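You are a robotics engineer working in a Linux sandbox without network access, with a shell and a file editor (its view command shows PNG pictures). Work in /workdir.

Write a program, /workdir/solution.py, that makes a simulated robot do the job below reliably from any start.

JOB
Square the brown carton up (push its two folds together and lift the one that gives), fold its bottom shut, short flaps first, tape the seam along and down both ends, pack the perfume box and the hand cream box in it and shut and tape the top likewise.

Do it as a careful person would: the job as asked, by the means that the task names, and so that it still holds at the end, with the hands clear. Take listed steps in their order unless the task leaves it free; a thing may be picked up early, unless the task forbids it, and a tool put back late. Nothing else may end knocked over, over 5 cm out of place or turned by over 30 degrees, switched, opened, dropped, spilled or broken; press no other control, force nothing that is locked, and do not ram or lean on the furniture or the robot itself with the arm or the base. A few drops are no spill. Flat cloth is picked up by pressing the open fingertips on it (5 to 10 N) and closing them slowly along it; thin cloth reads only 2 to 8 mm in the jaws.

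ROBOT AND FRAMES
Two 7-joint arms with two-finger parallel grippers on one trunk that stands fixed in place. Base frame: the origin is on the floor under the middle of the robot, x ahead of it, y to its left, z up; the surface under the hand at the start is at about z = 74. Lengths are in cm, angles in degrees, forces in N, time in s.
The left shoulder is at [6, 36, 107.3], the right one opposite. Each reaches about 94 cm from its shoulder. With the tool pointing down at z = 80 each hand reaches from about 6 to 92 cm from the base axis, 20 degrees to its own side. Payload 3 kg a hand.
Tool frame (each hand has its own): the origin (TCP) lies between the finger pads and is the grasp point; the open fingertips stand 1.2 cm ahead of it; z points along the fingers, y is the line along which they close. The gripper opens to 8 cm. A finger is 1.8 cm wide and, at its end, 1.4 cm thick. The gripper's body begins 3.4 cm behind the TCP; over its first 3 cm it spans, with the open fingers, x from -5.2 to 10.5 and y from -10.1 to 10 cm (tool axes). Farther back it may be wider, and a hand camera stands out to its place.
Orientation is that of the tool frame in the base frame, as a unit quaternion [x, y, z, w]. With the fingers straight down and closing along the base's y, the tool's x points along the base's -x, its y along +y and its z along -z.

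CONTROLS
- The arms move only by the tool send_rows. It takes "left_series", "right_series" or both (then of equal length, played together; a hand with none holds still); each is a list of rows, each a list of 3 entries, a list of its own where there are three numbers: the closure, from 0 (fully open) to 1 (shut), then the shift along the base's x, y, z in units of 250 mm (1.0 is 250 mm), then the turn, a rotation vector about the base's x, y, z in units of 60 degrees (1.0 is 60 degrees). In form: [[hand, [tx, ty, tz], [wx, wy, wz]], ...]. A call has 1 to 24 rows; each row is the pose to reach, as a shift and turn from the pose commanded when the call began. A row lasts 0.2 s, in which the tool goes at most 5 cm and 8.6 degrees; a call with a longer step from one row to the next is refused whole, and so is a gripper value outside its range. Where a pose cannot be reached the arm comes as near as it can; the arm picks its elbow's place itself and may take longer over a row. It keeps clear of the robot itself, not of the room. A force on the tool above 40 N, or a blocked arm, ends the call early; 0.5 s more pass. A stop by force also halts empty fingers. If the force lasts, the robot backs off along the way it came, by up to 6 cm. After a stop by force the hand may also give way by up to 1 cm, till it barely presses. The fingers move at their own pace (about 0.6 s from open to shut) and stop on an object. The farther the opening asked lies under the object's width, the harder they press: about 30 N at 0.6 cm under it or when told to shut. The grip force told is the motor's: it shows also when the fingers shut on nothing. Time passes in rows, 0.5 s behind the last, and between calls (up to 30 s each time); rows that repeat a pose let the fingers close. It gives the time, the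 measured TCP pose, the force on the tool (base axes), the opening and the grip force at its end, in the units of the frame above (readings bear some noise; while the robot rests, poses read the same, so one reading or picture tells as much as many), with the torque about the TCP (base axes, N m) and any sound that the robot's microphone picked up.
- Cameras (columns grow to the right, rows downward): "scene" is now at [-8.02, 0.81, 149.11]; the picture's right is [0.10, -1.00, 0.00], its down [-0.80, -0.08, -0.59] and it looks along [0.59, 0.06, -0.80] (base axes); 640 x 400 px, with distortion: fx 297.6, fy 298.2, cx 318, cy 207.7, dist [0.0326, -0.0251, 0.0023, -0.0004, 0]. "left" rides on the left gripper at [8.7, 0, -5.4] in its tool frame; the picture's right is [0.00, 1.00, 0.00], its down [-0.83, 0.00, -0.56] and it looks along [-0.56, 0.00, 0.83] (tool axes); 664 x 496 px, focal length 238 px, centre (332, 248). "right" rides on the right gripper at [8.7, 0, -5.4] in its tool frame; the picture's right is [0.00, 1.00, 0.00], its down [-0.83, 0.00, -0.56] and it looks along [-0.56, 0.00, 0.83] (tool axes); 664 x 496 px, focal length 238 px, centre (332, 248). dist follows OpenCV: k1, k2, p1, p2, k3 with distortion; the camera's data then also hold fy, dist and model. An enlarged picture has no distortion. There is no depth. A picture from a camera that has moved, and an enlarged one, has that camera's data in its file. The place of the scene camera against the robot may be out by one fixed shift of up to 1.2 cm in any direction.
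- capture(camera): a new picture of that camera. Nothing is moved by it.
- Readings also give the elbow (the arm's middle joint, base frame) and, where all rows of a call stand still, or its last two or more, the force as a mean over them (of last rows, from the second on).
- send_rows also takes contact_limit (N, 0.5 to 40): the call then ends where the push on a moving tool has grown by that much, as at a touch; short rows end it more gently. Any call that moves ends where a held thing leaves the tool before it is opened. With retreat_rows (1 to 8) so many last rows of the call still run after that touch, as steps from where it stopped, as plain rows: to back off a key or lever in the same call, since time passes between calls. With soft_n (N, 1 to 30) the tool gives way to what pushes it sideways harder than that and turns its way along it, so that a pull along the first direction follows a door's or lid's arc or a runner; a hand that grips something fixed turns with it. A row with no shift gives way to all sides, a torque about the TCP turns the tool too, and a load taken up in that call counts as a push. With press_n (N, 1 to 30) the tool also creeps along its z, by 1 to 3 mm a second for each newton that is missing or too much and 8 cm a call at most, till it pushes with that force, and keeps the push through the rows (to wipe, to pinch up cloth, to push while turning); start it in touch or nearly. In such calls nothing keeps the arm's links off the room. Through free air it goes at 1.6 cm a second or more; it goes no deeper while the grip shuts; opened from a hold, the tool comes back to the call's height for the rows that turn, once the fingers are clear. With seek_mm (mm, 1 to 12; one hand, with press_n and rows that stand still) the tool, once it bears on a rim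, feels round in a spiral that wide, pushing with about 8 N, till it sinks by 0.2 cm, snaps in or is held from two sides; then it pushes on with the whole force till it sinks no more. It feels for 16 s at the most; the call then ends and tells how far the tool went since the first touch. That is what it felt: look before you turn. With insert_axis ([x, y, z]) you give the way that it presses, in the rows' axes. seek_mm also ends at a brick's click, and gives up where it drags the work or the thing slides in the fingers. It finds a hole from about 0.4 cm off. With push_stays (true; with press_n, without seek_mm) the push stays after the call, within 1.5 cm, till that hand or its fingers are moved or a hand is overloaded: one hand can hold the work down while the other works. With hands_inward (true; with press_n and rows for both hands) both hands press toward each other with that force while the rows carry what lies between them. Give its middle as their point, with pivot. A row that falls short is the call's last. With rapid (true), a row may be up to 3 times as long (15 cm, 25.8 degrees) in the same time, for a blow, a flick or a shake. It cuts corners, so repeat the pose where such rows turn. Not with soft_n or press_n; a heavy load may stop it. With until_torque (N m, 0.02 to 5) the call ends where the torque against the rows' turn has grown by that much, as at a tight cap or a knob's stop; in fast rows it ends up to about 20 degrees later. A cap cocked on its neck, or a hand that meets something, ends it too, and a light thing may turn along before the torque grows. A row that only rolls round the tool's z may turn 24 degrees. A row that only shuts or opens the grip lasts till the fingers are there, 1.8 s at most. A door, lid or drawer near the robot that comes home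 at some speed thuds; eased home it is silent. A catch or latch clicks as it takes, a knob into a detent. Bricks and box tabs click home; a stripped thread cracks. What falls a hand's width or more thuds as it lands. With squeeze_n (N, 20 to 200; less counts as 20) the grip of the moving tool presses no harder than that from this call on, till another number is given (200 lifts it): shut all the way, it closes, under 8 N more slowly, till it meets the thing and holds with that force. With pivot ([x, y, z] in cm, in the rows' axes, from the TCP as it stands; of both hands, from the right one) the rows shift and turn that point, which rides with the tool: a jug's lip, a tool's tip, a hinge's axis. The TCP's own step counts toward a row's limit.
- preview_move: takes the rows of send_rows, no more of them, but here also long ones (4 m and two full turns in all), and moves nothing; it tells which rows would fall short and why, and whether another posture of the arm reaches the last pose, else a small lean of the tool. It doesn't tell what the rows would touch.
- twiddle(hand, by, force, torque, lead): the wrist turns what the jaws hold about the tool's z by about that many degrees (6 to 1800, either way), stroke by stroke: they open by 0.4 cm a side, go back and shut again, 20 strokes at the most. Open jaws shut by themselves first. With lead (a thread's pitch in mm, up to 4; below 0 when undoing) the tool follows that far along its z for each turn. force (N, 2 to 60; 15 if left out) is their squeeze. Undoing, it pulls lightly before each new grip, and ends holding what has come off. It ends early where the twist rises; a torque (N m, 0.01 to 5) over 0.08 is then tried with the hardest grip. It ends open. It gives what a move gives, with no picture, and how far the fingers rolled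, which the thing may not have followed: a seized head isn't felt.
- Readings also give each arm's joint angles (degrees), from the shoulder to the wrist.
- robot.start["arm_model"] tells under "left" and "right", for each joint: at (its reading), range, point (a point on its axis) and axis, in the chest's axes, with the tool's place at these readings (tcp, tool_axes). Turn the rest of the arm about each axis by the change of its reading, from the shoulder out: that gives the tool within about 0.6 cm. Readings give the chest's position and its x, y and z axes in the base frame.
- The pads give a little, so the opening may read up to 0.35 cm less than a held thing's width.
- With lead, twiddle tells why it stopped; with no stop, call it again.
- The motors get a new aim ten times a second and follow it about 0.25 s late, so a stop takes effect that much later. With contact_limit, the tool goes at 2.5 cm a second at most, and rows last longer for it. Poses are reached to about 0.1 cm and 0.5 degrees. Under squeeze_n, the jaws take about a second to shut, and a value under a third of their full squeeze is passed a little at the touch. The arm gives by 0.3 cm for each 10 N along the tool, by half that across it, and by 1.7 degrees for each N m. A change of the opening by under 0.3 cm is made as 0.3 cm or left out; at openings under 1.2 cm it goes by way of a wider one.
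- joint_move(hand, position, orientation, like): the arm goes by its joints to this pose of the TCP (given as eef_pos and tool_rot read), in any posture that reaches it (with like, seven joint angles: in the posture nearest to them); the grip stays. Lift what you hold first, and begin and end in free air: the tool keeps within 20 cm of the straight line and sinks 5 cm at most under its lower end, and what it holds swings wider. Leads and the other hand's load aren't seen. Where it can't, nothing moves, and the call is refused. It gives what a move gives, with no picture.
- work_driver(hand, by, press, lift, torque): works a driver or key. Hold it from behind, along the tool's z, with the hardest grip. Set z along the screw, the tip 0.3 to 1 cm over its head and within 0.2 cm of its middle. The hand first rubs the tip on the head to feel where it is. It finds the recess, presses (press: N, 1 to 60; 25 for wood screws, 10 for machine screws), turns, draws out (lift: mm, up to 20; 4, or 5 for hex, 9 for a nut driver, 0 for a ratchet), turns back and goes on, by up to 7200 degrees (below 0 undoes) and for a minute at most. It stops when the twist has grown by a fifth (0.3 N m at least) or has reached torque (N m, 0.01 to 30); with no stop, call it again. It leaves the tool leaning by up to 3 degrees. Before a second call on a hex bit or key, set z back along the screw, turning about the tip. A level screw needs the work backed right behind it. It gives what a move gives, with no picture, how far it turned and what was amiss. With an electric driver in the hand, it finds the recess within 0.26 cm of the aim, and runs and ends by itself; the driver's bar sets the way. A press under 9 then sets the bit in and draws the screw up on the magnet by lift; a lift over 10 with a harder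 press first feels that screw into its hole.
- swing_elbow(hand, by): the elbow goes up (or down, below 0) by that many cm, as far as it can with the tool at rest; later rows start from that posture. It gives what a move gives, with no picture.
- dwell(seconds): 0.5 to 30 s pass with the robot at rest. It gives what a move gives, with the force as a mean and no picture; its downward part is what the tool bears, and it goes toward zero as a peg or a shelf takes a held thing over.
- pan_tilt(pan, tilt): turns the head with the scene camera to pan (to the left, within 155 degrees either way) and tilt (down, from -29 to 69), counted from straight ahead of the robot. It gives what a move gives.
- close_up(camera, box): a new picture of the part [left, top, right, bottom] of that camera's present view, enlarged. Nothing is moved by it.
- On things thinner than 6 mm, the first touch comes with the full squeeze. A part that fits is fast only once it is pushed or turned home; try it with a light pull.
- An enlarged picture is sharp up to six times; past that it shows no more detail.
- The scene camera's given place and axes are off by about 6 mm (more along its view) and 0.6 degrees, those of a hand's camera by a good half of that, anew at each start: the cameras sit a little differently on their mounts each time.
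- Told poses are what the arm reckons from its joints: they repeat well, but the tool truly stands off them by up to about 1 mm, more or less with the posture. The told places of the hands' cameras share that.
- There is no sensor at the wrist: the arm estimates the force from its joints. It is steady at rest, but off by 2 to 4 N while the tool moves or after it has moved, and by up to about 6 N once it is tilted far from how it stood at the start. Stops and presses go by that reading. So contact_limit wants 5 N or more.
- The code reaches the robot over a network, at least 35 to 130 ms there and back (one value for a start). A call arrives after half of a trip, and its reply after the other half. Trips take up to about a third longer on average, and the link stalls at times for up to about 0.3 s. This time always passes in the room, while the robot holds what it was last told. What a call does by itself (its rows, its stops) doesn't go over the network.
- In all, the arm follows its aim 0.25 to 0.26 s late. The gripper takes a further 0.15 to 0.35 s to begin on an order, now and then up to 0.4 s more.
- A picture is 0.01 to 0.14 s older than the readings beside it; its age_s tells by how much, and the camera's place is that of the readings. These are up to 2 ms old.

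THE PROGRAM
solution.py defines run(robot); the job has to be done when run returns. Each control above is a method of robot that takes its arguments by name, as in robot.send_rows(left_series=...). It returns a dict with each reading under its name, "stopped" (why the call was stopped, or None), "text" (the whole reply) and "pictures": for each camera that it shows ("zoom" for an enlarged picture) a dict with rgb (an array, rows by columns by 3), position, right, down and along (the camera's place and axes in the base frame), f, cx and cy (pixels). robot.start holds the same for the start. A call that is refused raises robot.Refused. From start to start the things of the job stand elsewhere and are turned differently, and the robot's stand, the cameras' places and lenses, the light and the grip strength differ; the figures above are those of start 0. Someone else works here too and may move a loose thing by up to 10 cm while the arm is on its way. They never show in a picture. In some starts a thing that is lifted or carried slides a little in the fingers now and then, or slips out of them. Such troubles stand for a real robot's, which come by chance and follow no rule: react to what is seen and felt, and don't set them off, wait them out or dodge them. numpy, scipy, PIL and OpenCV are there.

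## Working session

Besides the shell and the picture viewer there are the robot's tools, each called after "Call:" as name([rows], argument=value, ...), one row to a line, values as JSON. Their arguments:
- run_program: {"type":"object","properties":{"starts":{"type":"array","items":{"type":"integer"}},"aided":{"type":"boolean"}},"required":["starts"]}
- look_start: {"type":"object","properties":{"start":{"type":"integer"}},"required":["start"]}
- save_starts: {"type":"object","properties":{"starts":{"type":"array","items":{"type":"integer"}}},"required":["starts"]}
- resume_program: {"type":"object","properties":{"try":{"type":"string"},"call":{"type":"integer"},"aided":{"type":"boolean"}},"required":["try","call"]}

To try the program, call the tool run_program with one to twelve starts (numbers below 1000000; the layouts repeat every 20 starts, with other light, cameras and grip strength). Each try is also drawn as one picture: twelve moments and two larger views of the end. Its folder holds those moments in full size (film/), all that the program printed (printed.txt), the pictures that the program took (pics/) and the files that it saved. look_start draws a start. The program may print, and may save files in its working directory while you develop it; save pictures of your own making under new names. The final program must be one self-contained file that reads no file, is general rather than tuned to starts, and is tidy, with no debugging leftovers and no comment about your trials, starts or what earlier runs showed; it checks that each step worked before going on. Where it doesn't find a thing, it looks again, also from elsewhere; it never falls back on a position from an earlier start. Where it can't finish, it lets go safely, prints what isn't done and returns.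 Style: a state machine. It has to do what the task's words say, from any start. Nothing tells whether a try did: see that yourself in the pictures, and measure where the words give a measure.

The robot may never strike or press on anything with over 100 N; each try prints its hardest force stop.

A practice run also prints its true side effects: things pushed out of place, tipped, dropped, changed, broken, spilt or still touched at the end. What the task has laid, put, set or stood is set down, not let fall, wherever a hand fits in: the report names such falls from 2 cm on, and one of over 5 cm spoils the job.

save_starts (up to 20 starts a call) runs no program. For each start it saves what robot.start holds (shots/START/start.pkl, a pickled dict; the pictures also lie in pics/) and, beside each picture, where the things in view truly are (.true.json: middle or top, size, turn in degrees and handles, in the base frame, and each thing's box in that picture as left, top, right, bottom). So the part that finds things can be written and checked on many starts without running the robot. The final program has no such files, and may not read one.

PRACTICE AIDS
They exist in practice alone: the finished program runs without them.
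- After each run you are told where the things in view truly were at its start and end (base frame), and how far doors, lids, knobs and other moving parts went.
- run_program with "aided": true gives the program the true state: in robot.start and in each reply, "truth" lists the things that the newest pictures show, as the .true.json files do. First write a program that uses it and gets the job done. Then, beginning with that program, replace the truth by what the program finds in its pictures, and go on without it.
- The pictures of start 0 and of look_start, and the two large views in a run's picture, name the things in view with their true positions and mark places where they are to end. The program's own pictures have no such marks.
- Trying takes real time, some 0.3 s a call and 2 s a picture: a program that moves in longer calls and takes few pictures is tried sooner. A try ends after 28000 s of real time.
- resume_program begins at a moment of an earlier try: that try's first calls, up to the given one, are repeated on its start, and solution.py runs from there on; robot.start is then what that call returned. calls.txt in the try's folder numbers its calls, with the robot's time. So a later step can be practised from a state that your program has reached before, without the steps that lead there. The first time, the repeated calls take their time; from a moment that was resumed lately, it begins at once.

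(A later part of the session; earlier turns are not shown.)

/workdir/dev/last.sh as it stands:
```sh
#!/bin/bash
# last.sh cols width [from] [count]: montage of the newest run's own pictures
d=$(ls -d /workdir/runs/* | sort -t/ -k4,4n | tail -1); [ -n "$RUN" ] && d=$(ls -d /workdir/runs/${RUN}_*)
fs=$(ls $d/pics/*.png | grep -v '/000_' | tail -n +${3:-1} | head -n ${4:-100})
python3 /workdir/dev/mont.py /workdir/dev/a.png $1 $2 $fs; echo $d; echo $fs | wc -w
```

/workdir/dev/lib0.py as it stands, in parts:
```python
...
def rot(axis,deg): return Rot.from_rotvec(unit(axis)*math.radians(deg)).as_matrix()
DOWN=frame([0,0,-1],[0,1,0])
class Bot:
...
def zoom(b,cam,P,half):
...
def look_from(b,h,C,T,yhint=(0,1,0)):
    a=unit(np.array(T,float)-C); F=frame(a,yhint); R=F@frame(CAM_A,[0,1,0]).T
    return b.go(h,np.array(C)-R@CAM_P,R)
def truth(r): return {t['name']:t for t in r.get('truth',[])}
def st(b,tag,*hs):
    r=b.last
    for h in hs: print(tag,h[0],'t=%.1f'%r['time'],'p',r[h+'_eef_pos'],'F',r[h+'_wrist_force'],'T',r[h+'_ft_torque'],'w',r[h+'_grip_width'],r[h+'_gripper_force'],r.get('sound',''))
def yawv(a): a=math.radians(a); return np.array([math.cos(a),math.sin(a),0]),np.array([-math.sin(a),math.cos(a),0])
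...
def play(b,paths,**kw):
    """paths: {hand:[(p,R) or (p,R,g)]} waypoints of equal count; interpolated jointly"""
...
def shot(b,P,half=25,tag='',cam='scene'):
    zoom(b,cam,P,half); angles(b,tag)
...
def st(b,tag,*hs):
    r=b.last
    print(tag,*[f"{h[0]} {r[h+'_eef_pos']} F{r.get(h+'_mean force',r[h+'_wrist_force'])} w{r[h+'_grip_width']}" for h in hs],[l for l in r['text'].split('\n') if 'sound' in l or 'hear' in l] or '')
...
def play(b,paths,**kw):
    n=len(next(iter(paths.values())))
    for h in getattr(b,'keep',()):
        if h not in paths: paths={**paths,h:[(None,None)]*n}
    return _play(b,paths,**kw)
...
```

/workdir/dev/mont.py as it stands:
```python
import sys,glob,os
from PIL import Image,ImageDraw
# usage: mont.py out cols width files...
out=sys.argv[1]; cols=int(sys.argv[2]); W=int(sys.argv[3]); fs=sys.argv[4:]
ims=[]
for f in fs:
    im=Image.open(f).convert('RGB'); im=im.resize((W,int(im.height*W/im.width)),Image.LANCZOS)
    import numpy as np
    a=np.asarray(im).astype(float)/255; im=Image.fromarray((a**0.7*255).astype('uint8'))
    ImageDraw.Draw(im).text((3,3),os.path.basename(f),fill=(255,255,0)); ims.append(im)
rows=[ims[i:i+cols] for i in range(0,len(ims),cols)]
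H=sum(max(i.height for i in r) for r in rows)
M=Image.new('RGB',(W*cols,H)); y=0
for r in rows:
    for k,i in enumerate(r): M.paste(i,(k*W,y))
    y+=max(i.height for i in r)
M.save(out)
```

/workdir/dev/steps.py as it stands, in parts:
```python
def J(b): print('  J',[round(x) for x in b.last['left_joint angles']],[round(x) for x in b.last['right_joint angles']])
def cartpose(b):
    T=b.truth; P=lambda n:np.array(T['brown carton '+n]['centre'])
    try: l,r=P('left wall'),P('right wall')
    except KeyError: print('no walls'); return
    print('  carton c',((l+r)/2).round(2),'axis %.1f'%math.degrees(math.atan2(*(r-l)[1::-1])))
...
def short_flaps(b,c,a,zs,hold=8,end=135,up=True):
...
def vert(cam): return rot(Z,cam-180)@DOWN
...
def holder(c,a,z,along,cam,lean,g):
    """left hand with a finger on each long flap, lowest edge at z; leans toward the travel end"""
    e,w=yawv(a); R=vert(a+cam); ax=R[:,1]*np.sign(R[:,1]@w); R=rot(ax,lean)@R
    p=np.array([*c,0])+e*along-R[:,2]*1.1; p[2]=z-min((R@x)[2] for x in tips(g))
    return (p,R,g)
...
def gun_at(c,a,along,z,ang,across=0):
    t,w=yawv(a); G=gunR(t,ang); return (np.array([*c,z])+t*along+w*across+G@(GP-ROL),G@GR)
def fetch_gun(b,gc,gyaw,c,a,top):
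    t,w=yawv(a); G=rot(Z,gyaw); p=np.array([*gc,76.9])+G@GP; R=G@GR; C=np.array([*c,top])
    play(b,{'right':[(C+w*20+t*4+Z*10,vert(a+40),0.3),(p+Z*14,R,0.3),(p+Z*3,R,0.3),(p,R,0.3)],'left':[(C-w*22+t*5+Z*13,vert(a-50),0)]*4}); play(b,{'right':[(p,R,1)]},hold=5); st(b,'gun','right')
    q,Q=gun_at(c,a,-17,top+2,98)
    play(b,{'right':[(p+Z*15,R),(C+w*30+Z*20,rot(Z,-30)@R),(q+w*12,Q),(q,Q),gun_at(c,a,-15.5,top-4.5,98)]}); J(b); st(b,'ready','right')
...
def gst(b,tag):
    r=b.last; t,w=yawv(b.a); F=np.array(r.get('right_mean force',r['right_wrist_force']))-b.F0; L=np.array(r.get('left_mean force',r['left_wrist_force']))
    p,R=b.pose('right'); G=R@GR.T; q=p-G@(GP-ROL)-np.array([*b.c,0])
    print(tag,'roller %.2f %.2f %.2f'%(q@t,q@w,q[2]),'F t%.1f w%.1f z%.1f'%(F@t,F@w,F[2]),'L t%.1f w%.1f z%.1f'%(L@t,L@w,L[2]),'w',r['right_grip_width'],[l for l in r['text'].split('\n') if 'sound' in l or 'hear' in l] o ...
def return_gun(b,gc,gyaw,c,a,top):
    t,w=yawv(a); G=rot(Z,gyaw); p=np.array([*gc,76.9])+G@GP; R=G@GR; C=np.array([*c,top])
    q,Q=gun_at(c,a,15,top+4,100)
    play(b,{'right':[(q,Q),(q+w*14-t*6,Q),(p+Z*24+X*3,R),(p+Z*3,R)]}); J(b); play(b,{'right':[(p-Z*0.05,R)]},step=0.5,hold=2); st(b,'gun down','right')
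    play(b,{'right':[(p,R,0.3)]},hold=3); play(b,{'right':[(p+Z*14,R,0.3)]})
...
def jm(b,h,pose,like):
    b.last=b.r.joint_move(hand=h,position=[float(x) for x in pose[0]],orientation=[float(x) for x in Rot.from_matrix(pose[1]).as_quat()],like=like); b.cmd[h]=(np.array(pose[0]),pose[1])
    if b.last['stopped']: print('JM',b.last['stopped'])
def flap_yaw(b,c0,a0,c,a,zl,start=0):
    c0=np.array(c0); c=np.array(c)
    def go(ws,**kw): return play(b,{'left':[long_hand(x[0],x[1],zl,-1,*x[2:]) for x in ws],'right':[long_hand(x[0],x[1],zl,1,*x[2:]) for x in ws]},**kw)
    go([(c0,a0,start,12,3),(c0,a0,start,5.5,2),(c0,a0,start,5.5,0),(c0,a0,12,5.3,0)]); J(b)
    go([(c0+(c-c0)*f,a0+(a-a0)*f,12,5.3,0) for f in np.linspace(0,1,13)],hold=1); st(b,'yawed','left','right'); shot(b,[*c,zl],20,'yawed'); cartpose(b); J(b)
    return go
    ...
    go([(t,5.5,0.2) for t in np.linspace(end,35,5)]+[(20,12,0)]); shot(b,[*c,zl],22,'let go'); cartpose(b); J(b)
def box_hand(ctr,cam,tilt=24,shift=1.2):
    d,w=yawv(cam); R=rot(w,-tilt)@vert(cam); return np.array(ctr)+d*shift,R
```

```bash
cd /workdir; tail -1 runs/043_start3/calls.txt; cat >> dev/steps.py <<'E'
def pack(b,name,c,a,floor):
    t=b.truth[name]; L,Wd,Hh=t['size']; cam=(t['yaw']+40)%180-40; top=t['centre'][2]+Hh/2; g=1-(Wd+2.2)/8
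    p,R=box_hand([*t['centre'][:2],top-1.0],cam); up=lambda p,R,d:p-R[:,2]*d
    jm(b,'left',(p+Z*14,R),[0,10,25,120,0,45,cam-170]); J(b)
    play(b,{'left':[(p+Z*4,R,g),(p,R,g)]}); play(b,{'left':[(p,R,1)]},hold=6,squeeze_n=20); st(b,'gripped','left'); print(b.last['left_gripper_force'])
    q,Q=box_hand([*c,floor+Hh-1.0],a+90); cam1=a+90-360
    mid=[(p+(q-p)*f+Z*21,box_hand([0,0,0],cam+(cam1-cam)*f)[1]) for f in(0,.25,.5,.75,1)]
    play(b,{'left':[(p+Z*3,R)]+mid}); J(b); st(b,'over','left'); zoom(b,'left',[*c,80],14); print(b.truth[name])
    d=yawv(cam1)[0]
    play(b,{'left':[(q+Z*12+d*1.5,Q),(q+Z*5+d*0.5,Q),(q+Z*0.6,Q)]},step=1.5,hold=2); st(b,'low','left'); shot(b,[*c,82],20,'low'); cartpose(b)
    play(b,{'left':[(q,Q)]},step=0.3,hold=2); st(b,'set','left')
    play(b,{'left':[(q,Q,g)]},hold=4); play(b,{'left':[(q+Z*5+d*0.5,Q),(q+Z*12+d*1.5,Q),(q+Z*20,Q)]},step=2); zoom(b,'left',[*c,78],14); print(b.truth[name]); cartpose(b)
    shot(b,[52,10,80],35)
E
cat dev/lib0.py dev/steps.py > solution.py; cat >> solution.py <<'E'
def run(robot):
    b=Bot(robot); c=(52.9,-13.35); a=245.2
    shot(b,[52,10,80],35)
    pack(b,'perfume box',c,a,74.8); pack(b,'hand cream box',c,a,74.8+3.8)
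E
```

```text
176 352.8 s close_up
```

Call:
resume_program(try="043_start3", call=176, aided=true)

```text
start 3: the program ran to its end; ended at 380 s after 16 calls; force stops 1, the hardest at 77 N; side effects: parcel right top is still touched; picture: runs/044_start3/film.png
truly, at the start (base frame, cm): brown carton middle [45.5, -8.5, 74.2], turned -90.0 degrees; perfume box middle [49.5, 28.8, 76.4], turned -154.0 degrees; brown carton inside top [41.2, -8.5, 81.8], turned -90.0 degrees; hand cream box middle [55.3, 18.2, 76.2], turned -149.0 degrees; brown carton back top flap middle [54.1, -23.5, 75.1], turned to 0.0 degrees (shut 90.0, open 0.0); wooden tray middle [52.4, 23.5, 74.6], turned -61.0 degrees; brown carton back wall middle [45.5, -23.5, 75.1], turned to 178.0 degrees (shut 90.0, open 0.0); brown carton front top flap middle [54.1, -8.5, 74.2], turned to 0.0 degrees (shut 90.0, open 0.0); brown carton left top flap middle [53.7, -5.0, 74.8], turned to 0.0 degrees (shut 90.0, open 0.0); brown carton left wall middle [45.5, -5.0, 74.8], turned to 2.0 degrees (shut 90.0, open 0.0); carton leaflet middle [85.5, -16.0, 87.3], turned -90.0 degrees; brown carton back bottom flap middle [36.8, -23.5, 75.1], turned to 0.0 degrees (shut 90.0, open 0.0); brown carton front bottom flap middle [36.8, -8.5, 74.2], turned to 0.0 degrees (shut 90.0, open 0.0); brown carton left bottom flap middle [37.2, -5.0, 74.8], turned to 0.0 degrees (shut 90.0, open 0.0); red tape gun middle [47.6, -47.0, 76.9], turned 0.0 degrees
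truly, at the end (base frame, cm): brown carton middle [57.5, 3.4, 79.0], turned 113.0 degrees; perfume box middle [64.4, 6.6, 76.3], turned -151.0 degrees; brown carton inside top [64.6, 6.4, 74.8], turned 113.0 degrees; hand cream box middle [53.7, 22.2, 76.2], turned -153.0 degrees; brown carton right top flap middle [60.0, 16.9, 87.2], turned to -1.2 degrees (shut 90.0, open 0.0); brown carton right wall middle [60.1, 16.8, 79.0], turned to 89.0 degrees (shut 90.0, open 0.0); brown carton right bottom flap middle [61.7, 13.3, 74.6], turned to 89.9 degrees (shut 90.0, open 0.0); brown carton front top flap middle [55.0, 2.3, 86.4], turned to -46.9 degrees (shut 90.0, open 0.0); wooden tray middle [51.2, 27.8, 74.6], turned -66.0 degrees; brown carton back top flap middle [74.1, 10.8, 86.4], turned to -47.2 degrees (shut 90.0, open 0.0); brown carton back wall middle [71.5, 9.7, 79.0], turned to 91.0 degrees (shut 90.0, open 0.0); brown carton front bottom flap middle [61.0, 4.9, 74.2], turned to 90.2 degrees (shut 90.0, open 0.0); brown carton back bottom flap middle [68.0, 8.2, 74.2], turned to 90.2 degrees (shut 90.0, open 0.0); brown carton left top flap middle [69.0, -3.7, 87.2], turned to 0.0 degrees (shut 90.0, open 0.0); brown carton left bottom flap middle [67.4, -0.2, 74.6], turned to 89.9 degrees (shut 90.0, open 0.0); brown carton left wall middle [69.0, -3.7, 79.0], turned to 89.0 degrees (shut 90.0, open 0.0)
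truly, parts that move: brown carton back top flap turns from 90 (shut) to 0 (open) degrees: 0 at the start, -91.7 to 11.3 on the way, -47.2 at the end; brown carton back wall turns from 90 (shut) to 0 (open) degrees: 178 at the start, 91 to 178 on the way, 91 at the end; brown carton front top flap turns from 90 (shut) to 0 (open) degrees: 0 at the start, -91 to 11.5 on the way, -46.9 at the end; brown carton left top flap turns from 90 (shut) to 0 (open) degrees: 0 at the start, 0 to 0 on the way, 0 at the end; brown carton left wall turns from 90 (shut) to 0 (open) degrees: 2 at the start, 2 to 89 on the way, 89 at the end; brown carton back bottom flap turns from 90 (shut) to 0 (open) degrees: 0 at the start, 0 to 90.3 on the way, 90.2 at the end; brown carton front bottom flap turns from 90 (shut) to 0 (open) degrees: 0 at the start, 0 to 90.3 on the way, 90.2 at the end; brown carton left bottom flap turns from 90 (shut) to 0 (open) degrees: 0 at the start, 0 to 90 on the way, 89.9 at the end
ANG  Ktf=-47 Kw=91 fbf=90 ftf=-47 lbf=90 lw=89 rbf=90 rw=89 | [45.9, -10.2, 79.0] 65.0 90
  J [-33, -4, 38, 155, -50, 12, -101] [4, -28, -12, 145, -6, 63, -129]
gripped l [50.56, 29.34, 77.32] F[-3.0, -0.68, -0.14] w5.01 
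17.8
  J [12, 27, 38, 108, -45, 35, -127] [4, -28, -12, 145, -6, 63, -129]
over l [53.96, -13.91, 98.53] F[-1.5, -0.3, -1.7] w5.01 
{'name': 'perfume box', 'centre': [52.8, -13.4, 97.6], 'size': [11.5, 5.0, 3.8], 'yaw': 155.0, 'tilt': 0, 'foot_top_z': [95.7, 99.6]}
low l [54.01, -13.86, 78.19] F[-0.8, -0.07, -2.65] w5.01 
ANG low Kbf=90 Ktf=-47 Kw=91 fbf=90 ftf=-47 lbf=90 lw=89 rbf=90 rw=89 | [45.9, -10.2, 79.0] 65.0 90
  carton c [ 52.95 -13.4   79.  ] axis 64.8
set l [54.03, -13.84, 77.61] F[-2.41, -0.68, -2.17] w5.01 
{'name': 'perfume box', 'centre': [53.0, -13.4, 76.3], 'size': [11.5, 5.0, 3.8], 'yaw': 156.0, 'tilt': 0, 'foot_top_z': [74.4, 78.2]}
  carton c [ 53.35 -13.8   79.  ] axis 63.2
ANG  Kbf=90 Ktf=-47 Kw=91 fbf=90 ftf=-47 lbf=90 lw=89 rbf=90 rw=89 | [46.4, -10.4, 79.0] 63.0 90
  J [43, 9, -23, 138, -40, 23, -92] [4, -28, -12, 145, -6, 63, -128]
STOP stopped in row 3 (left hand): the force on the tool passed its limit at 77 N (the readings are from after the stop); the commanded pose is now the measured one
```

```bash
cd /workdir; tail -17 runs/044_start3/calls.txt; dev/last.sh 3 520
```

```text
176 352.8 s close_up
177 352.9 s capture
178 353.0 s close_up
179 356.0 s joint_move
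180 357.4 s send_rows
181 360.8 s send_rows
182 364.9 s send_rows
183 365.1 s close_up
184 369.1 s send_rows
185 369.2 s close_up
186 370.6 s send_rows
187 372.7 s send_rows
188 375.7 s send_rows
189 375.8 s close_up
190 375.9 s close_up
191 378.5 s joint_move
192 379.5 s send_rows
/workdir/runs/044_start3
7
```

View /workdir/dev/a.png

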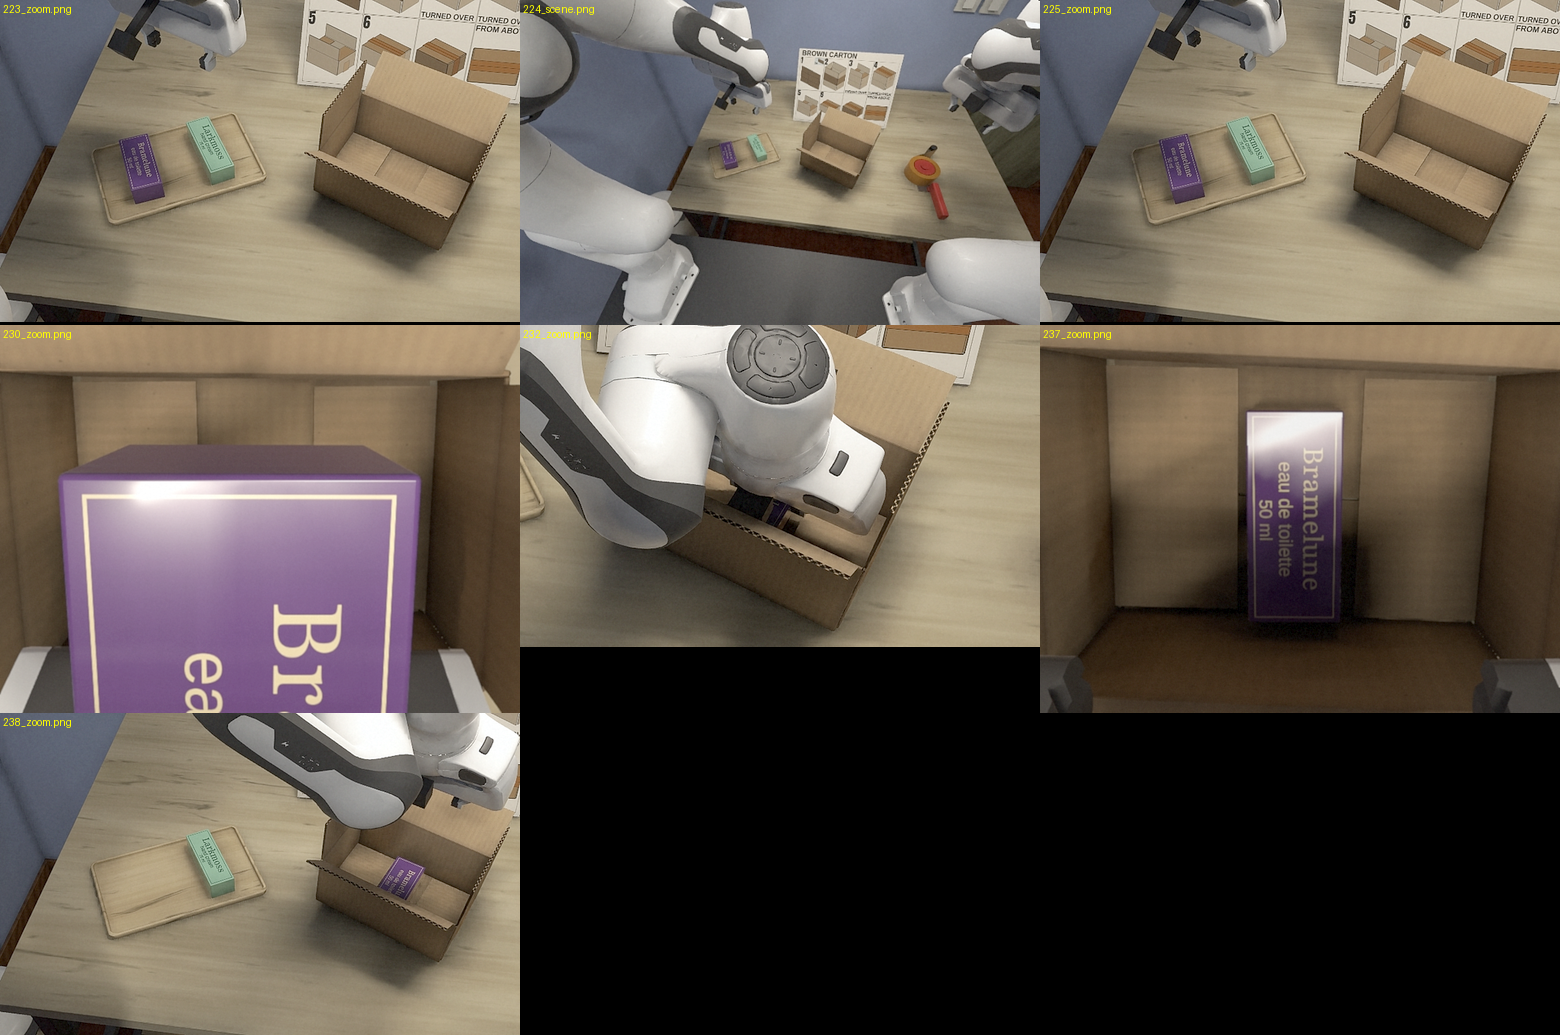

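```bash
cd /workdir
python3 - <<'E'
s=open('dev/steps.py').read()
s=s[:s.index('def box_hand')]+'''def box_hand(ctr,cam,tilt=18,shift=0.6):
    d,w=yawv(cam); R=rot(w,-tilt)@vert(cam); return np.array(ctr)+d*shift,R
def pack(b,name,c,a,floor,cam0):
    t=b.truth[name]; L,Wd,Hh=t['size']; cam=(t['yaw']+40)%180-40; top=t['centre'][2]+Hh/2; g=1-(Wd+2.2)/8
    p,R=box_hand([*t['centre'][:2],top-0.8],cam); p0=b.cmd['left'][0]
    play(b,{'left':[(p0+(p+Z*21-p0)*f,box_hand([0,0,0],cam0+(cam-cam0)*f)[1],g) for f in(.25,.5,.75,1)]+[(p+Z*4,R,g),(p,R,g)]}); J(b)
    play(b,{'left':[(p,R,1)]},hold=6,squeeze_n=20); st(b,'gripped','left'); print(b.last['left_gripper_force'])
    q,Q=box_hand([*c,floor+Hh-0.8+0.3],a+90); cam1=a+90-360
    mid=[(p+(q-p)*f+Z*21,box_hand([0,0,0],cam+(cam1-cam)*f)[1]) for f in(0,.25,.5,.75,1)]
    play(b,{'left':[(p+Z*3,R)]+mid}); J(b); st(b,'over','left')
    play(b,{'left':[(q+Z*12,Q),(q+Z*0.6,Q)]},step=1.5,hold=2); st(b,'low','left')
    play(b,{'left':[(q,Q)]},step=0.3,hold=2); st(b,'set','left'); J(b); shot(b,[*c,82],20,'set'); cartpose(b)
    play(b,{'left':[(q,Q,g)]},hold=4); play(b,{'left':[(q+Z*12,Q),(q+Z*21,Q)]},step=2); zoom(b,'left',[*c,78],14); print(b.truth[name]); cartpose(b)
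    shot(b,[52,10,80],35)
'''
open('dev/steps.py','w').write(s)
E
cat dev/lib0.py dev/steps.py > solution.py; cat >> solution.py <<'E'
def run(robot):
    b=Bot(robot); c=(52.9,-13.35); a=245.2
    shot(b,[52,10,80],35)
    pack(b,'perfume box',c,a,74.4,155); pack(b,'hand cream box',c,a,74.4+3.8,-25)
    e,w=yawv(a); C=np.array([*c,100])
    play(b,{'left':[(C-e*8,vert(65)),(C-e*12,vert(155))],'right':[(C+e*24,vert(245)),(C+e*12,vert(155))]}); J(b)
    short_flaps(b,c,a,83.4,hold=6,end=160); J(b)
    print(b.truth.get('perfume box'),b.truth.get('hand cream box'))
E
```

```text
(no output)
```

Call:
resume_program(try="043_start3", call=176, aided=true)

```text
start 3: the program ran to its end; ended at 424 s after 32 calls; force stops 0; side effects: none; picture: runs/045_start3/film.png
truly, at the start (base frame, cm): brown carton middle [45.5, -8.5, 74.2], turned -90.0 degrees; perfume box middle [49.5, 28.8, 76.4], turned -154.0 degrees; brown carton inside top [41.2, -8.5, 81.8], turned -90.0 degrees; hand cream box middle [55.3, 18.2, 76.2], turned -149.0 degrees; brown carton back top flap middle [54.1, -23.5, 75.1], turned to 0.0 degrees (shut 90.0, open 0.0); wooden tray middle [52.4, 23.5, 74.6], turned -61.0 degrees; brown carton back wall middle [45.5, -23.5, 75.1], turned to 178.0 degrees (shut 90.0, open 0.0); brown carton front top flap middle [54.1, -8.5, 74.2], turned to 0.0 degrees (shut 90.0, open 0.0); brown carton left top flap middle [53.7, -5.0, 74.8], turned to 0.0 degrees (shut 90.0, open 0.0); brown carton left wall middle [45.5, -5.0, 74.8], turned to 2.0 degrees (shut 90.0, open 0.0); carton leaflet middle [85.5, -16.0, 87.3], turned -90.0 degrees; brown carton back bottom flap middle [36.8, -23.5, 75.1], turned to 0.0 degrees (shut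 90.0, open 0.0); brown carton front bottom flap middle [36.8, -8.5, 74.2], turned to 0.0 degrees (shut 90.0, open 0.0); brown carton left bottom flap middle [37.2, -5.0, 74.8], turned to 0.0 degrees (shut 90.0, open 0.0); red tape gun middle [47.6, -47.0, 76.9], turned 0.0 degrees
truly, at the end (base frame, cm): brown carton middle [45.9, -10.2, 79.0], turned 65.0 degrees; perfume box middle [52.9, -13.5, 76.3], turned 155.0 degrees; brown carton inside top [52.8, -13.5, 74.8], turned 65.0 degrees; hand cream box middle [52.9, -13.5, 79.9], turned 155.0 degrees; brown carton right top flap middle [56.1, -6.7, 83.2], turned to 92.9 degrees (shut 90.0, open 0.0); brown carton left top flap middle [49.7, -20.0, 83.1], turned to 94.0 degrees (shut 90.0, open 0.0); brown carton left wall middle [48.2, -23.5, 79.0], turned to 89.0 degrees (shut 90.0, open 0.0); brown carton right wall middle [57.6, -3.2, 79.0], turned to 89.0 degrees (shut 90.0, open 0.0); brown carton front top flap middle [43.3, -9.1, 86.4], turned to -47.1 degrees (shut 90.0, open 0.0); brown carton back top flap middle [62.5, -17.7, 86.4], turned to -47.4 degrees (shut 90.0, open 0.0); brown carton left bottom flap middle [49.7, -20.0, 74.6], turned to 89.9 degrees (shut 90.0, open 0.0); brown carton right bottom flap middle [56.0, -6.7, 74.6], turned to 89.9 degrees (shut 90.0, open 0.0); brown carton back wall middle [59.9, -16.5, 79.0], turned to 91.0 degrees (shut 90.0, open 0.0); brown carton front bottom flap middle [49.3, -11.8, 74.2], turned to 90.2 degrees (shut 90.0, open 0.0); brown carton back bottom flap middle [56.4, -14.9, 74.2], turned to 90.2 degrees (shut 90.0, open 0.0); red tape gun middle [47.6, -46.9, 76.9], turned 0.0 degrees
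truly, parts that move: brown carton back top flap turns from 90 (shut) to 0 (open) degrees: 0 at the start, -47.4 to 0 on the way, -47.4 at the end; brown carton back wall turns from 90 (shut) to 0 (open) degrees: 178 at the start, 91 to 178 on the way, 91 at the end; brown carton front top flap turns from 90 (shut) to 0 (open) degrees: 0 at the start, -47.1 to 0 on the way, -47.1 at the end; brown carton left top flap turns from 90 (shut) to 0 (open) degrees: 0 at the start, 0 to 156.6 on the way, 94 at the end; brown carton left wall turns from 90 (shut) to 0 (open) degrees: 2 at the start, 2 to 89 on the way, 89 at the end; brown carton back bottom flap turns from 90 (shut) to 0 (open) degrees: 0 at the start, 0 to 90.3 on the way, 90.2 at the end; brown carton front bottom flap turns from 90 (shut) to 0 (open) degrees: 0 at the start, 0 to 90.3 on the way, 90.2 at the end; brown carton left bottom flap turns from 90 (shut) to 0 (open) degrees: 0 at the start, 0 to 90 on the way, 89.9 at the end
 [50.0, 29.01, 77.43] F[-2.87, -0.4, 0.28] w5.01 
17.8
  J [21, 25, 29, 106, -29, 39, -138] [4, -28, -12, 145, -6, 63, -129]
over l [53.42, -13.72, 98.7] F[-3.3, 0.6, -2.0] w5.01 
low l [53.48, -13.66, 78.26] F[-2.5, -0.28, -3.19] w5.01 
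set l [53.4, -13.66, 77.68] F[-3.48, 1.23, -2.45] w5.01 
  J [30, 46, 15, 102, -47, 21, -123] [4, -28, -12, 145, -6, 63, -129]
ANG set Kbf=90 Ktf=-47 Kw=91 fbf=90 ftf=-47 lbf=90 lw=89 rbf=90 rw=89 | [45.9, -10.2, 79.0] 65.0 90
  carton c [ 52.9  -13.35  79.  ] axis 65.2
{'name': 'perfume box', 'centre': [52.9, -13.4, 76.3], 'size': [11.5, 5.0, 3.8], 'yaw': 155.0, 'tilt': 0, 'foot_top_z': [74.4, 78.2]}
  carton c [ 52.9  -13.35  79.  ] axis 65.2
ANG  Kbf=90 Ktf=-47 Kw=91 fbf=90 ftf=-47 lbf=90 lw=89 rbf=90 rw=89 | [45.9, -10.2, 79.0] 65.0 90
  J [13, 30, 4, 130, -63, 17, -73] [4, -28, -12, 145, -6, 63, -128]
gripped l [55.8, 18.49, 77.04] F[-1.44, -1.69, 1.44] w4.08 
17.4
  J [18, 23, 33, 104, -28, 43, -139] [4, -28, -12, 145, -6, 63, -128]
over l [53.39, -13.72, 102.07] F[-2.7, 1.4, -1.8] w4.08 
low l [53.44, -13.71, 81.66] F[-1.8, 0.44, -0.4] w4.08 
set l [53.44, -13.7, 81.09] F[-2.43, -0.15, 0.46] w4.08 
  J [28, 42, 18, 104, -45, 24, -124] [4, -28, -12, 145, -6, 63, -128]
ANG set Kbf=90 Ktf=-47 Kw=91 fbf=90 ftf=-47 lbf=90 lw=89 rbf=90 rw=89 | [45.9, -10.2, 79.0] 65.0 90
  carton c [ 52.9  -13.35  79.  ] axis 65.2
{'name': 'hand cream box', 'centre': [52.9, -13.5, 79.9], 'size': [12.5, 4.2, 3.4], 'yaw': 155.0, 'tilt': 0, 'foot_top_z': [78.2, 81.6]}
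  carton c [ 52.9  -13.35  79.  ] axis 65.2
ANG  Kbf=90 Ktf=-47 Kw=91 fbf=90 ftf=-47 lbf=90 lw=89 rbf=90 rw=89 | [45.9, -10.2, 79.0] 65.0 90
  J [29, 21, 8, 101, -4, 58, 14] [-11, -15, 27, 145, 9, 49, 34]
  J [19, 29, 10, 108, 15, 44, -9] [-4, -6, 13, 160, 39, 22, -2]
160 l [58.67, -0.99, 80.38] F[-4.03, -1.95, 4.9] w8.0 r [47.18, -25.85, 80.32] F[0.43, 2.57, 4.92] w8.0 
ANG over Kbf=90 Ktf=-47 Kw=91 fbf=90 ftf=-47 lbf=90 ltf=156 lw=89 rbf=90 rtf=154 rw=89 | [45.9, -10.2, 79.0] 65.0 90
ANG short done Kbf=90 Ktf=-47 Kw=91 fbf=90 ftf=-47 lbf=90 ltf=94 lw=89 rbf=90 rtf=93 rw=89 | [45.9, -10.2, 79.0] 65.0 90
  carton c [ 52.9  -13.35  79.  ] axis 65.2
  J [22, 23, 12, 106, 13, 50, -1] [-1, -13, 15, 154, 29, 32, 15]
{'name': 'perfume box', 'centre': [52.9, -13.5, 76.3], 'size': [11.5, 5.0, 3.8], 'yaw': 155.0, 'tilt': 0, 'foot_top_z': [74.4, 78.2]} {'name': 'hand cream box', 'centre': [52.9, -13.5, 79.9], 'size': [12.5, 4.2, 3.4], 'yaw': 155.0, 'tilt': 0, 'foot_top_z': [78.2, 81.6]}
```

```bash
cd /workdir; tail -1 runs/045_start3/calls.txt
cat >> dev/steps.py <<'E'
def tape(b,c,a,top):
    e,w=yawv(a); b.c=c; b.a=a; C=np.array([*c,top]); G=lambda *x:gun_at(c,a,*x)
    H=lambda z:holder(c,a,z,7.5,-25,12,0)
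    play(b,{'left':[H(top+12),H(top+5.5)]}); play(b,{'left':[H(top-0.6)]},step=0.8,hold=2); b.keep=['left']; shot(b,C,20,'holding'); cartpose(b); J(b)
    play(b,{'right':[G(-14,top-5,98)]},hold=3); b.F0=np.array(b.last['right_mean force']); gst(b,'free')
    play(b,{'right':[G(-11.8,top-5,98)]},step=0.4,hold=3); gst(b,'wall')
    play(b,{'right':[G(s,top+z,98) for s,z in((-11.8,-0.5),(-11.6,0.5),(-11,0.9),(-9,1.0),(-5,1.0))]},step=0.5,hold=2); gst(b,-5)
    b.keep=['right']; b.go('left',b.cmd['left'][0]+Z*5); b.go('left',b.cmd['left'][0]-w*22+Z*3); b.keep=[]
    play(b,{'right':[G(0,top+1,108),G(5,top+0.95,120),G(9,top+0.9,130)]},step=1,hold=2); gst(b,9)
    b.keep=['right']; H=lambda z:holder(c,a,z,-6,-25,0,0)
    play(b,{'left':[(H(top+6)[0]-w*15,H(0)[1]),H(top+6),H(top+1)]}); play(b,{'left':[H(top-0.25)]},step=0.5,hold=2); b.keep=['left']; gst(b,'backed'); J(b)
    play(b,{'right':[G(s,top+z,ang) for s,z,ang in((11.0,0.95,136),(11.9,0.9,139),(12.6,0.2,140),(12.7,-0.8,140),(12.15,-1.2,140),(12.15,-3,140),(12.15,-5,140))]},step=0.5,hold=2); gst(b,'end'); J(b)
    for s,ang in((12.15,135),(12.2,130),(12.45,125)): play(b,{'right':[G(s,top-5,ang)]},step=0.5,hold=2); gst(b,(s,ang))
    play(b,{'right':[G(16,top-5,110)]},step=1,hold=2); gst(b,'off'); b.keep=[]; b.go('left',b.cmd['left'][0]+Z*6); b.go('left',b.cmd['left'][0]-w*22+Z*6)
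E
cat dev/lib0.py dev/steps.py > solution.py; cat >> solution.py <<'E'
def run(robot):
    b=Bot(robot); c=(52.9,-13.35); a0=245.2; a=205; zl=83.8; top=84.0; e,w=yawv(a0); C=np.array([*c,zl])
    play(b,{'left':[(C-e*12-w*8+Z*14,vert(a0-90),0)],'right':[(C+e*12+w*8+Z*14,vert(a0),0)]})
    go=flap_yaw(b,c,a0,c,a,zl,start=-50)
    rr=lambda t:np.interp(t,[0,90],[5.5,4.4])
    go([(c,a,t,rr(t),-0.5*t/90) for t in np.arange(18,91,6)],hold=8); st(b,'shut','left','right'); shot(b,[*c,zl],20,'shut'); cartpose(b); J(b)
    go([(c,a,t,rr(t),0.2) for t in (80,65,50,35)]+[(c,a,30,7,3)])
    fetch_gun(b,(47.6,-46.9),0,c,a,top); tape(b,c,a,top); return_gun(b,(47.6,-46.9),0,c,a,top)
    e,w=yawv(a); C=np.array([*c,top]); shot(b,C,18,'taped'); cartpose(b)
    look_from(b,'left',C-e*20-w*8+Z*12,C-e*11-Z*3,w); zoom(b,'left',C-e*11-Z*2,12)
    b.go('left',[45,25,105],DOWN)
E
```

```text
208 423.6 s close_up
```

Call:
resume_program(try="045_start3", call=208, aided=true)

```text
start 3: the program ran to its end; ended at 524 s after 42 calls; force stops 0; side effects: none; picture: runs/046_start3/film.png
truly, at the start (base frame, cm): brown carton middle [45.5, -8.5, 74.2], turned -90.0 degrees; perfume box middle [49.5, 28.8, 76.4], turned -154.0 degrees; brown carton inside top [41.2, -8.5, 81.8], turned -90.0 degrees; hand cream box middle [55.3, 18.2, 76.2], turned -149.0 degrees; brown carton back top flap middle [54.1, -23.5, 75.1], turned to 0.0 degrees (shut 90.0, open 0.0); wooden tray middle [52.4, 23.5, 74.6], turned -61.0 degrees; brown carton back wall middle [45.5, -23.5, 75.1], turned to 178.0 degrees (shut 90.0, open 0.0); brown carton front top flap middle [54.1, -8.5, 74.2], turned to 0.0 degrees (shut 90.0, open 0.0); brown carton left top flap middle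 [53.7, -5.0, 74.8], turned to 0.0 degrees (shut 90.0, open 0.0); brown carton left wall middle [45.5, -5.0, 74.8], turned to 2.0 degrees (shut 90.0, open 0.0); carton leaflet middle [85.5, -16.0, 87.3], turned -90.0 degrees; brown carton back bottom flap middle [36.8, -23.5, 75.1], turned to 0.0 degrees (shut 90.0, open 0.0); brown carton front bottom flap middle [36.8, -8.5, 74.2], turned to 0.0 degrees (shut 90.0, open 0.0); brown carton left bottom flap middle [37.2, -5.0, 74.8], turned to 0.0 degrees (shut 90.0, open 0.0); red tape gun middle [47.6, -47.0, 76.9], turned 0.0 degrees
truly, at the end (base frame, cm): brown carton middle [52.2, -5.2, 79.0], turned 25.0 degrees; perfume box middle [55.5, -12.2, 76.3], turned 116.0 degrees; hand cream box middle [55.5, -12.2, 79.9], turned 115.0 degrees; red tape gun middle [47.5, -46.8, 76.9], turned 0.0 degrees; wooden tray middle [52.4, 23.5, 74.6], turned -61.0 degrees; brown carton left wall middle [45.5, -16.8, 79.0], turned to 89.0 degrees (shut 90.0, open 0.0); brown carton left top flap middle [48.9, -15.2, 83.2], turned to 93.9 degrees (shut 90.0, open 0.0); brown carton back wall middle [59.0, -19.0, 79.0], turned to 91.0 degrees (shut 90.0, open 0.0); brown carton back top flap middle [57.3, -15.5, 83.8], turned to 90.4 degrees (shut 90.0, open 0.0); brown carton left bottom flap middle [48.9, -15.2, 74.5], turned to 89.7 degrees (shut 90.0, open 0.0); brown carton back bottom flap middle [57.3, -15.5, 74.2], turned to 90.0 degrees (shut 90.0, open 0.0); brown carton front top flap middle [53.8, -8.6, 83.8], turned to 90.5 degrees (shut 90.0, open 0.0); brown carton right top flap middle [62.3, -9.0, 83.2], turned to 92.9 degrees (shut 90.0, open 0.0); brown carton front bottom flap middle [53.8, -8.6, 74.2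], turned to 90.0 degrees (shut 90.0, open 0.0)
truly, parts that move: brown carton back top flap turns from 90 (shut) to 0 (open) degrees: 0 at the start, -47.4 to 90.5 on the way, 90.4 at the end; brown carton back wall turns from 90 (shut) to 0 (open) degrees: 178 at the start, 91 to 178 on the way, 91 at the end; brown carton front top flap turns from 90 (shut) to 0 (open) degrees: 0 at the start, -47.1 to 90.5 on the way, 90.5 at the end; brown carton left top flap turns from 90 (shut) to 0 (open) degrees: 0 at the start, 0 to 156.6 on the way, 93.9 at the end; brown carton left wall turns from 90 (shut) to 0 (open) degrees: 2 at the start, 2 to 89 on the way, 89 at the end; brown carton back bottom flap turns from 90 (shut) to 0 (open) degrees: 0 at the start, 0 to 90.3 on the way, 90 at the end; brown carton front bottom flap turns from 90 (shut) to 0 (open) degrees: 0 at the start, 0 to 90.3 on the way, 90 at the end; brown carton left bottom flap turns from 90 (shut) to 0 (open) degrees: 0 at the start, 0 to 90 on the way, 89.7 at the end
  J [37, 19, 10, 126, -47, 16, 65] [-6, 29, 24, 106, 5, 66, -141]
yawed l [49.59, -6.18, 90.15] F[-4.7, 1.2, 1.9] w7.98 r [56.25, -20.56, 90.2] F[1.6, -0.5, 1.5] w7.97 
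ANG yawed Kbf=90 Ktf=13 Kw=91 fbf=90 ftf=13 lbf=90 ltf=94 lw=89 rbf=90 rtf=93 rw=89 | [49.5, -6.5, 79.0] 26.0 90
  carton c [ 52.95 -13.4   79.  ] axis 25.5
  J [-4, 27, 44, 129, -32, 10, -2] [-11, 16, 23, 127, 24, 48, -122]
shut l [51.45, -10.19, 85.4] F[0.77, -1.74, 10.32] w7.98 r [54.4, -16.46, 85.41] F[-5.52, 3.1, 16.8] w7.97 
ANG shut Kbf=90 Ktf=90 Kw=91 fbf=90 ftf=90 lbf=90 ltf=94 lw=89 rbf=90 rtf=93 rw=89 | [49.5, -6.5, 79.0] 25.0 90
  carton c [ 52.9 -13.4  79. ] axis 25.4
  J [9, 36, 32, 119, -37, 8, 3] [-8, 21, 25, 129, 26, 39, -121]
gun r [41.65, -48.55, 76.83] F[0.07, 0.23, 2.72] w2.2 
  J [-18, -14, 62, 143, 18, 45, 6] [-15, 53, 32, 81, 59, 91, 47]
ready r [67.57, -6.57, 99.95] F[1.7, 1.6, -4.9] w2.2 
ANG holding Kbf=90 Ktf=90 Kw=91 fbf=90 ftf=90 lbf=90 ltf=94 lw=89 rbf=90 rtf=93 rw=89 | [49.5, -6.5, 79.0] 25.0 90
  carton c [ 52.9 -13.4  79. ] axis 25.4
  J [19, 42, 39, 104, -52, 45, 88] [-15, 53, 32, 81, 59, 91, 47]
free roller -14.18 -0.13 78.97 F t0.0 w0.0 z0.0 L t0.4 w-0.2 z14.5 w 2.2 
wall roller -12.43 -0.09 79.04 F t-3.6 w0.6 z0.9 L t0.6 w-0.1 z14.4 w 2.2 
-5 roller -5.14 -0.07 85.05 F t-0.1 w1.2 z4.5 L t0.5 w-0.0 z14.2 w 2.2 ['heard: rip']
9 roller 8.85 0.01 84.96 F t-1.0 w1.5 z4.5 L t2.6 w0.7 z0.3 w 2.18 ['heard: rip']
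backed roller 8.80 -0.03 84.99 F t-0.9 w1.1 z5.5 L t3.4 w-3.6 z8.2 w 2.18 
  J [14, 49, 35, 88, -33, 54, 60] [-39, 0, 29, 149, 60, 107, -14]
end roller 12.16 -0.17 78.96 F t0.6 w1.7 z1.8 L t-0.6 w-2.3 z6.3 w 2.27 
  J [14, 49, 35, 88, -33, 54, 60] [-45, 9, 30, 155, 50, 97, -34]
(12.15, 135) roller 11.96 -0.12 79.10 F t0.1 w0.6 z0.7 L t-0.5 w-2.4 z6.2 w 2.26 
(12.2, 130) roller 11.96 -0.11 79.08 F t-0.1 w1.1 z0.7 L t-0.3 w-2.8 z6.3 w 2.22 
(12.45, 125) roller 12.28 -0.12 79.08 F t-0.2 w0.4 z0.6 L t0.0 w-2.9 z6.4 w 2.22 
off roller 15.88 -0.12 78.99 F t-0.5 w0.8 z0.7 L t-0.0 w-2.8 z6.3 w 2.22 
  J [-22, 2, 54, 134, -2, 45, 34] [-44, 11, 20, 158, -19, 12, -6]
gun down r [41.61, -48.51, 76.91] F[0.12, -0.19, -2.38] w2.2 
ANG taped Kbf=90 Ktf=90 Kw=91 fbf=90 ftf=90 lbf=90 ltf=94 lw=89 rbf=90 rtf=93 rw=89 | [52.2, -5.2, 79.0] 25.0 90
  carton c [ 55.6 -12.1  79. ] axis 25.0
```

```bash
cd /workdir; dev/last.sh 3 520 3
```

```text
/workdir/runs/046_start3
5
```

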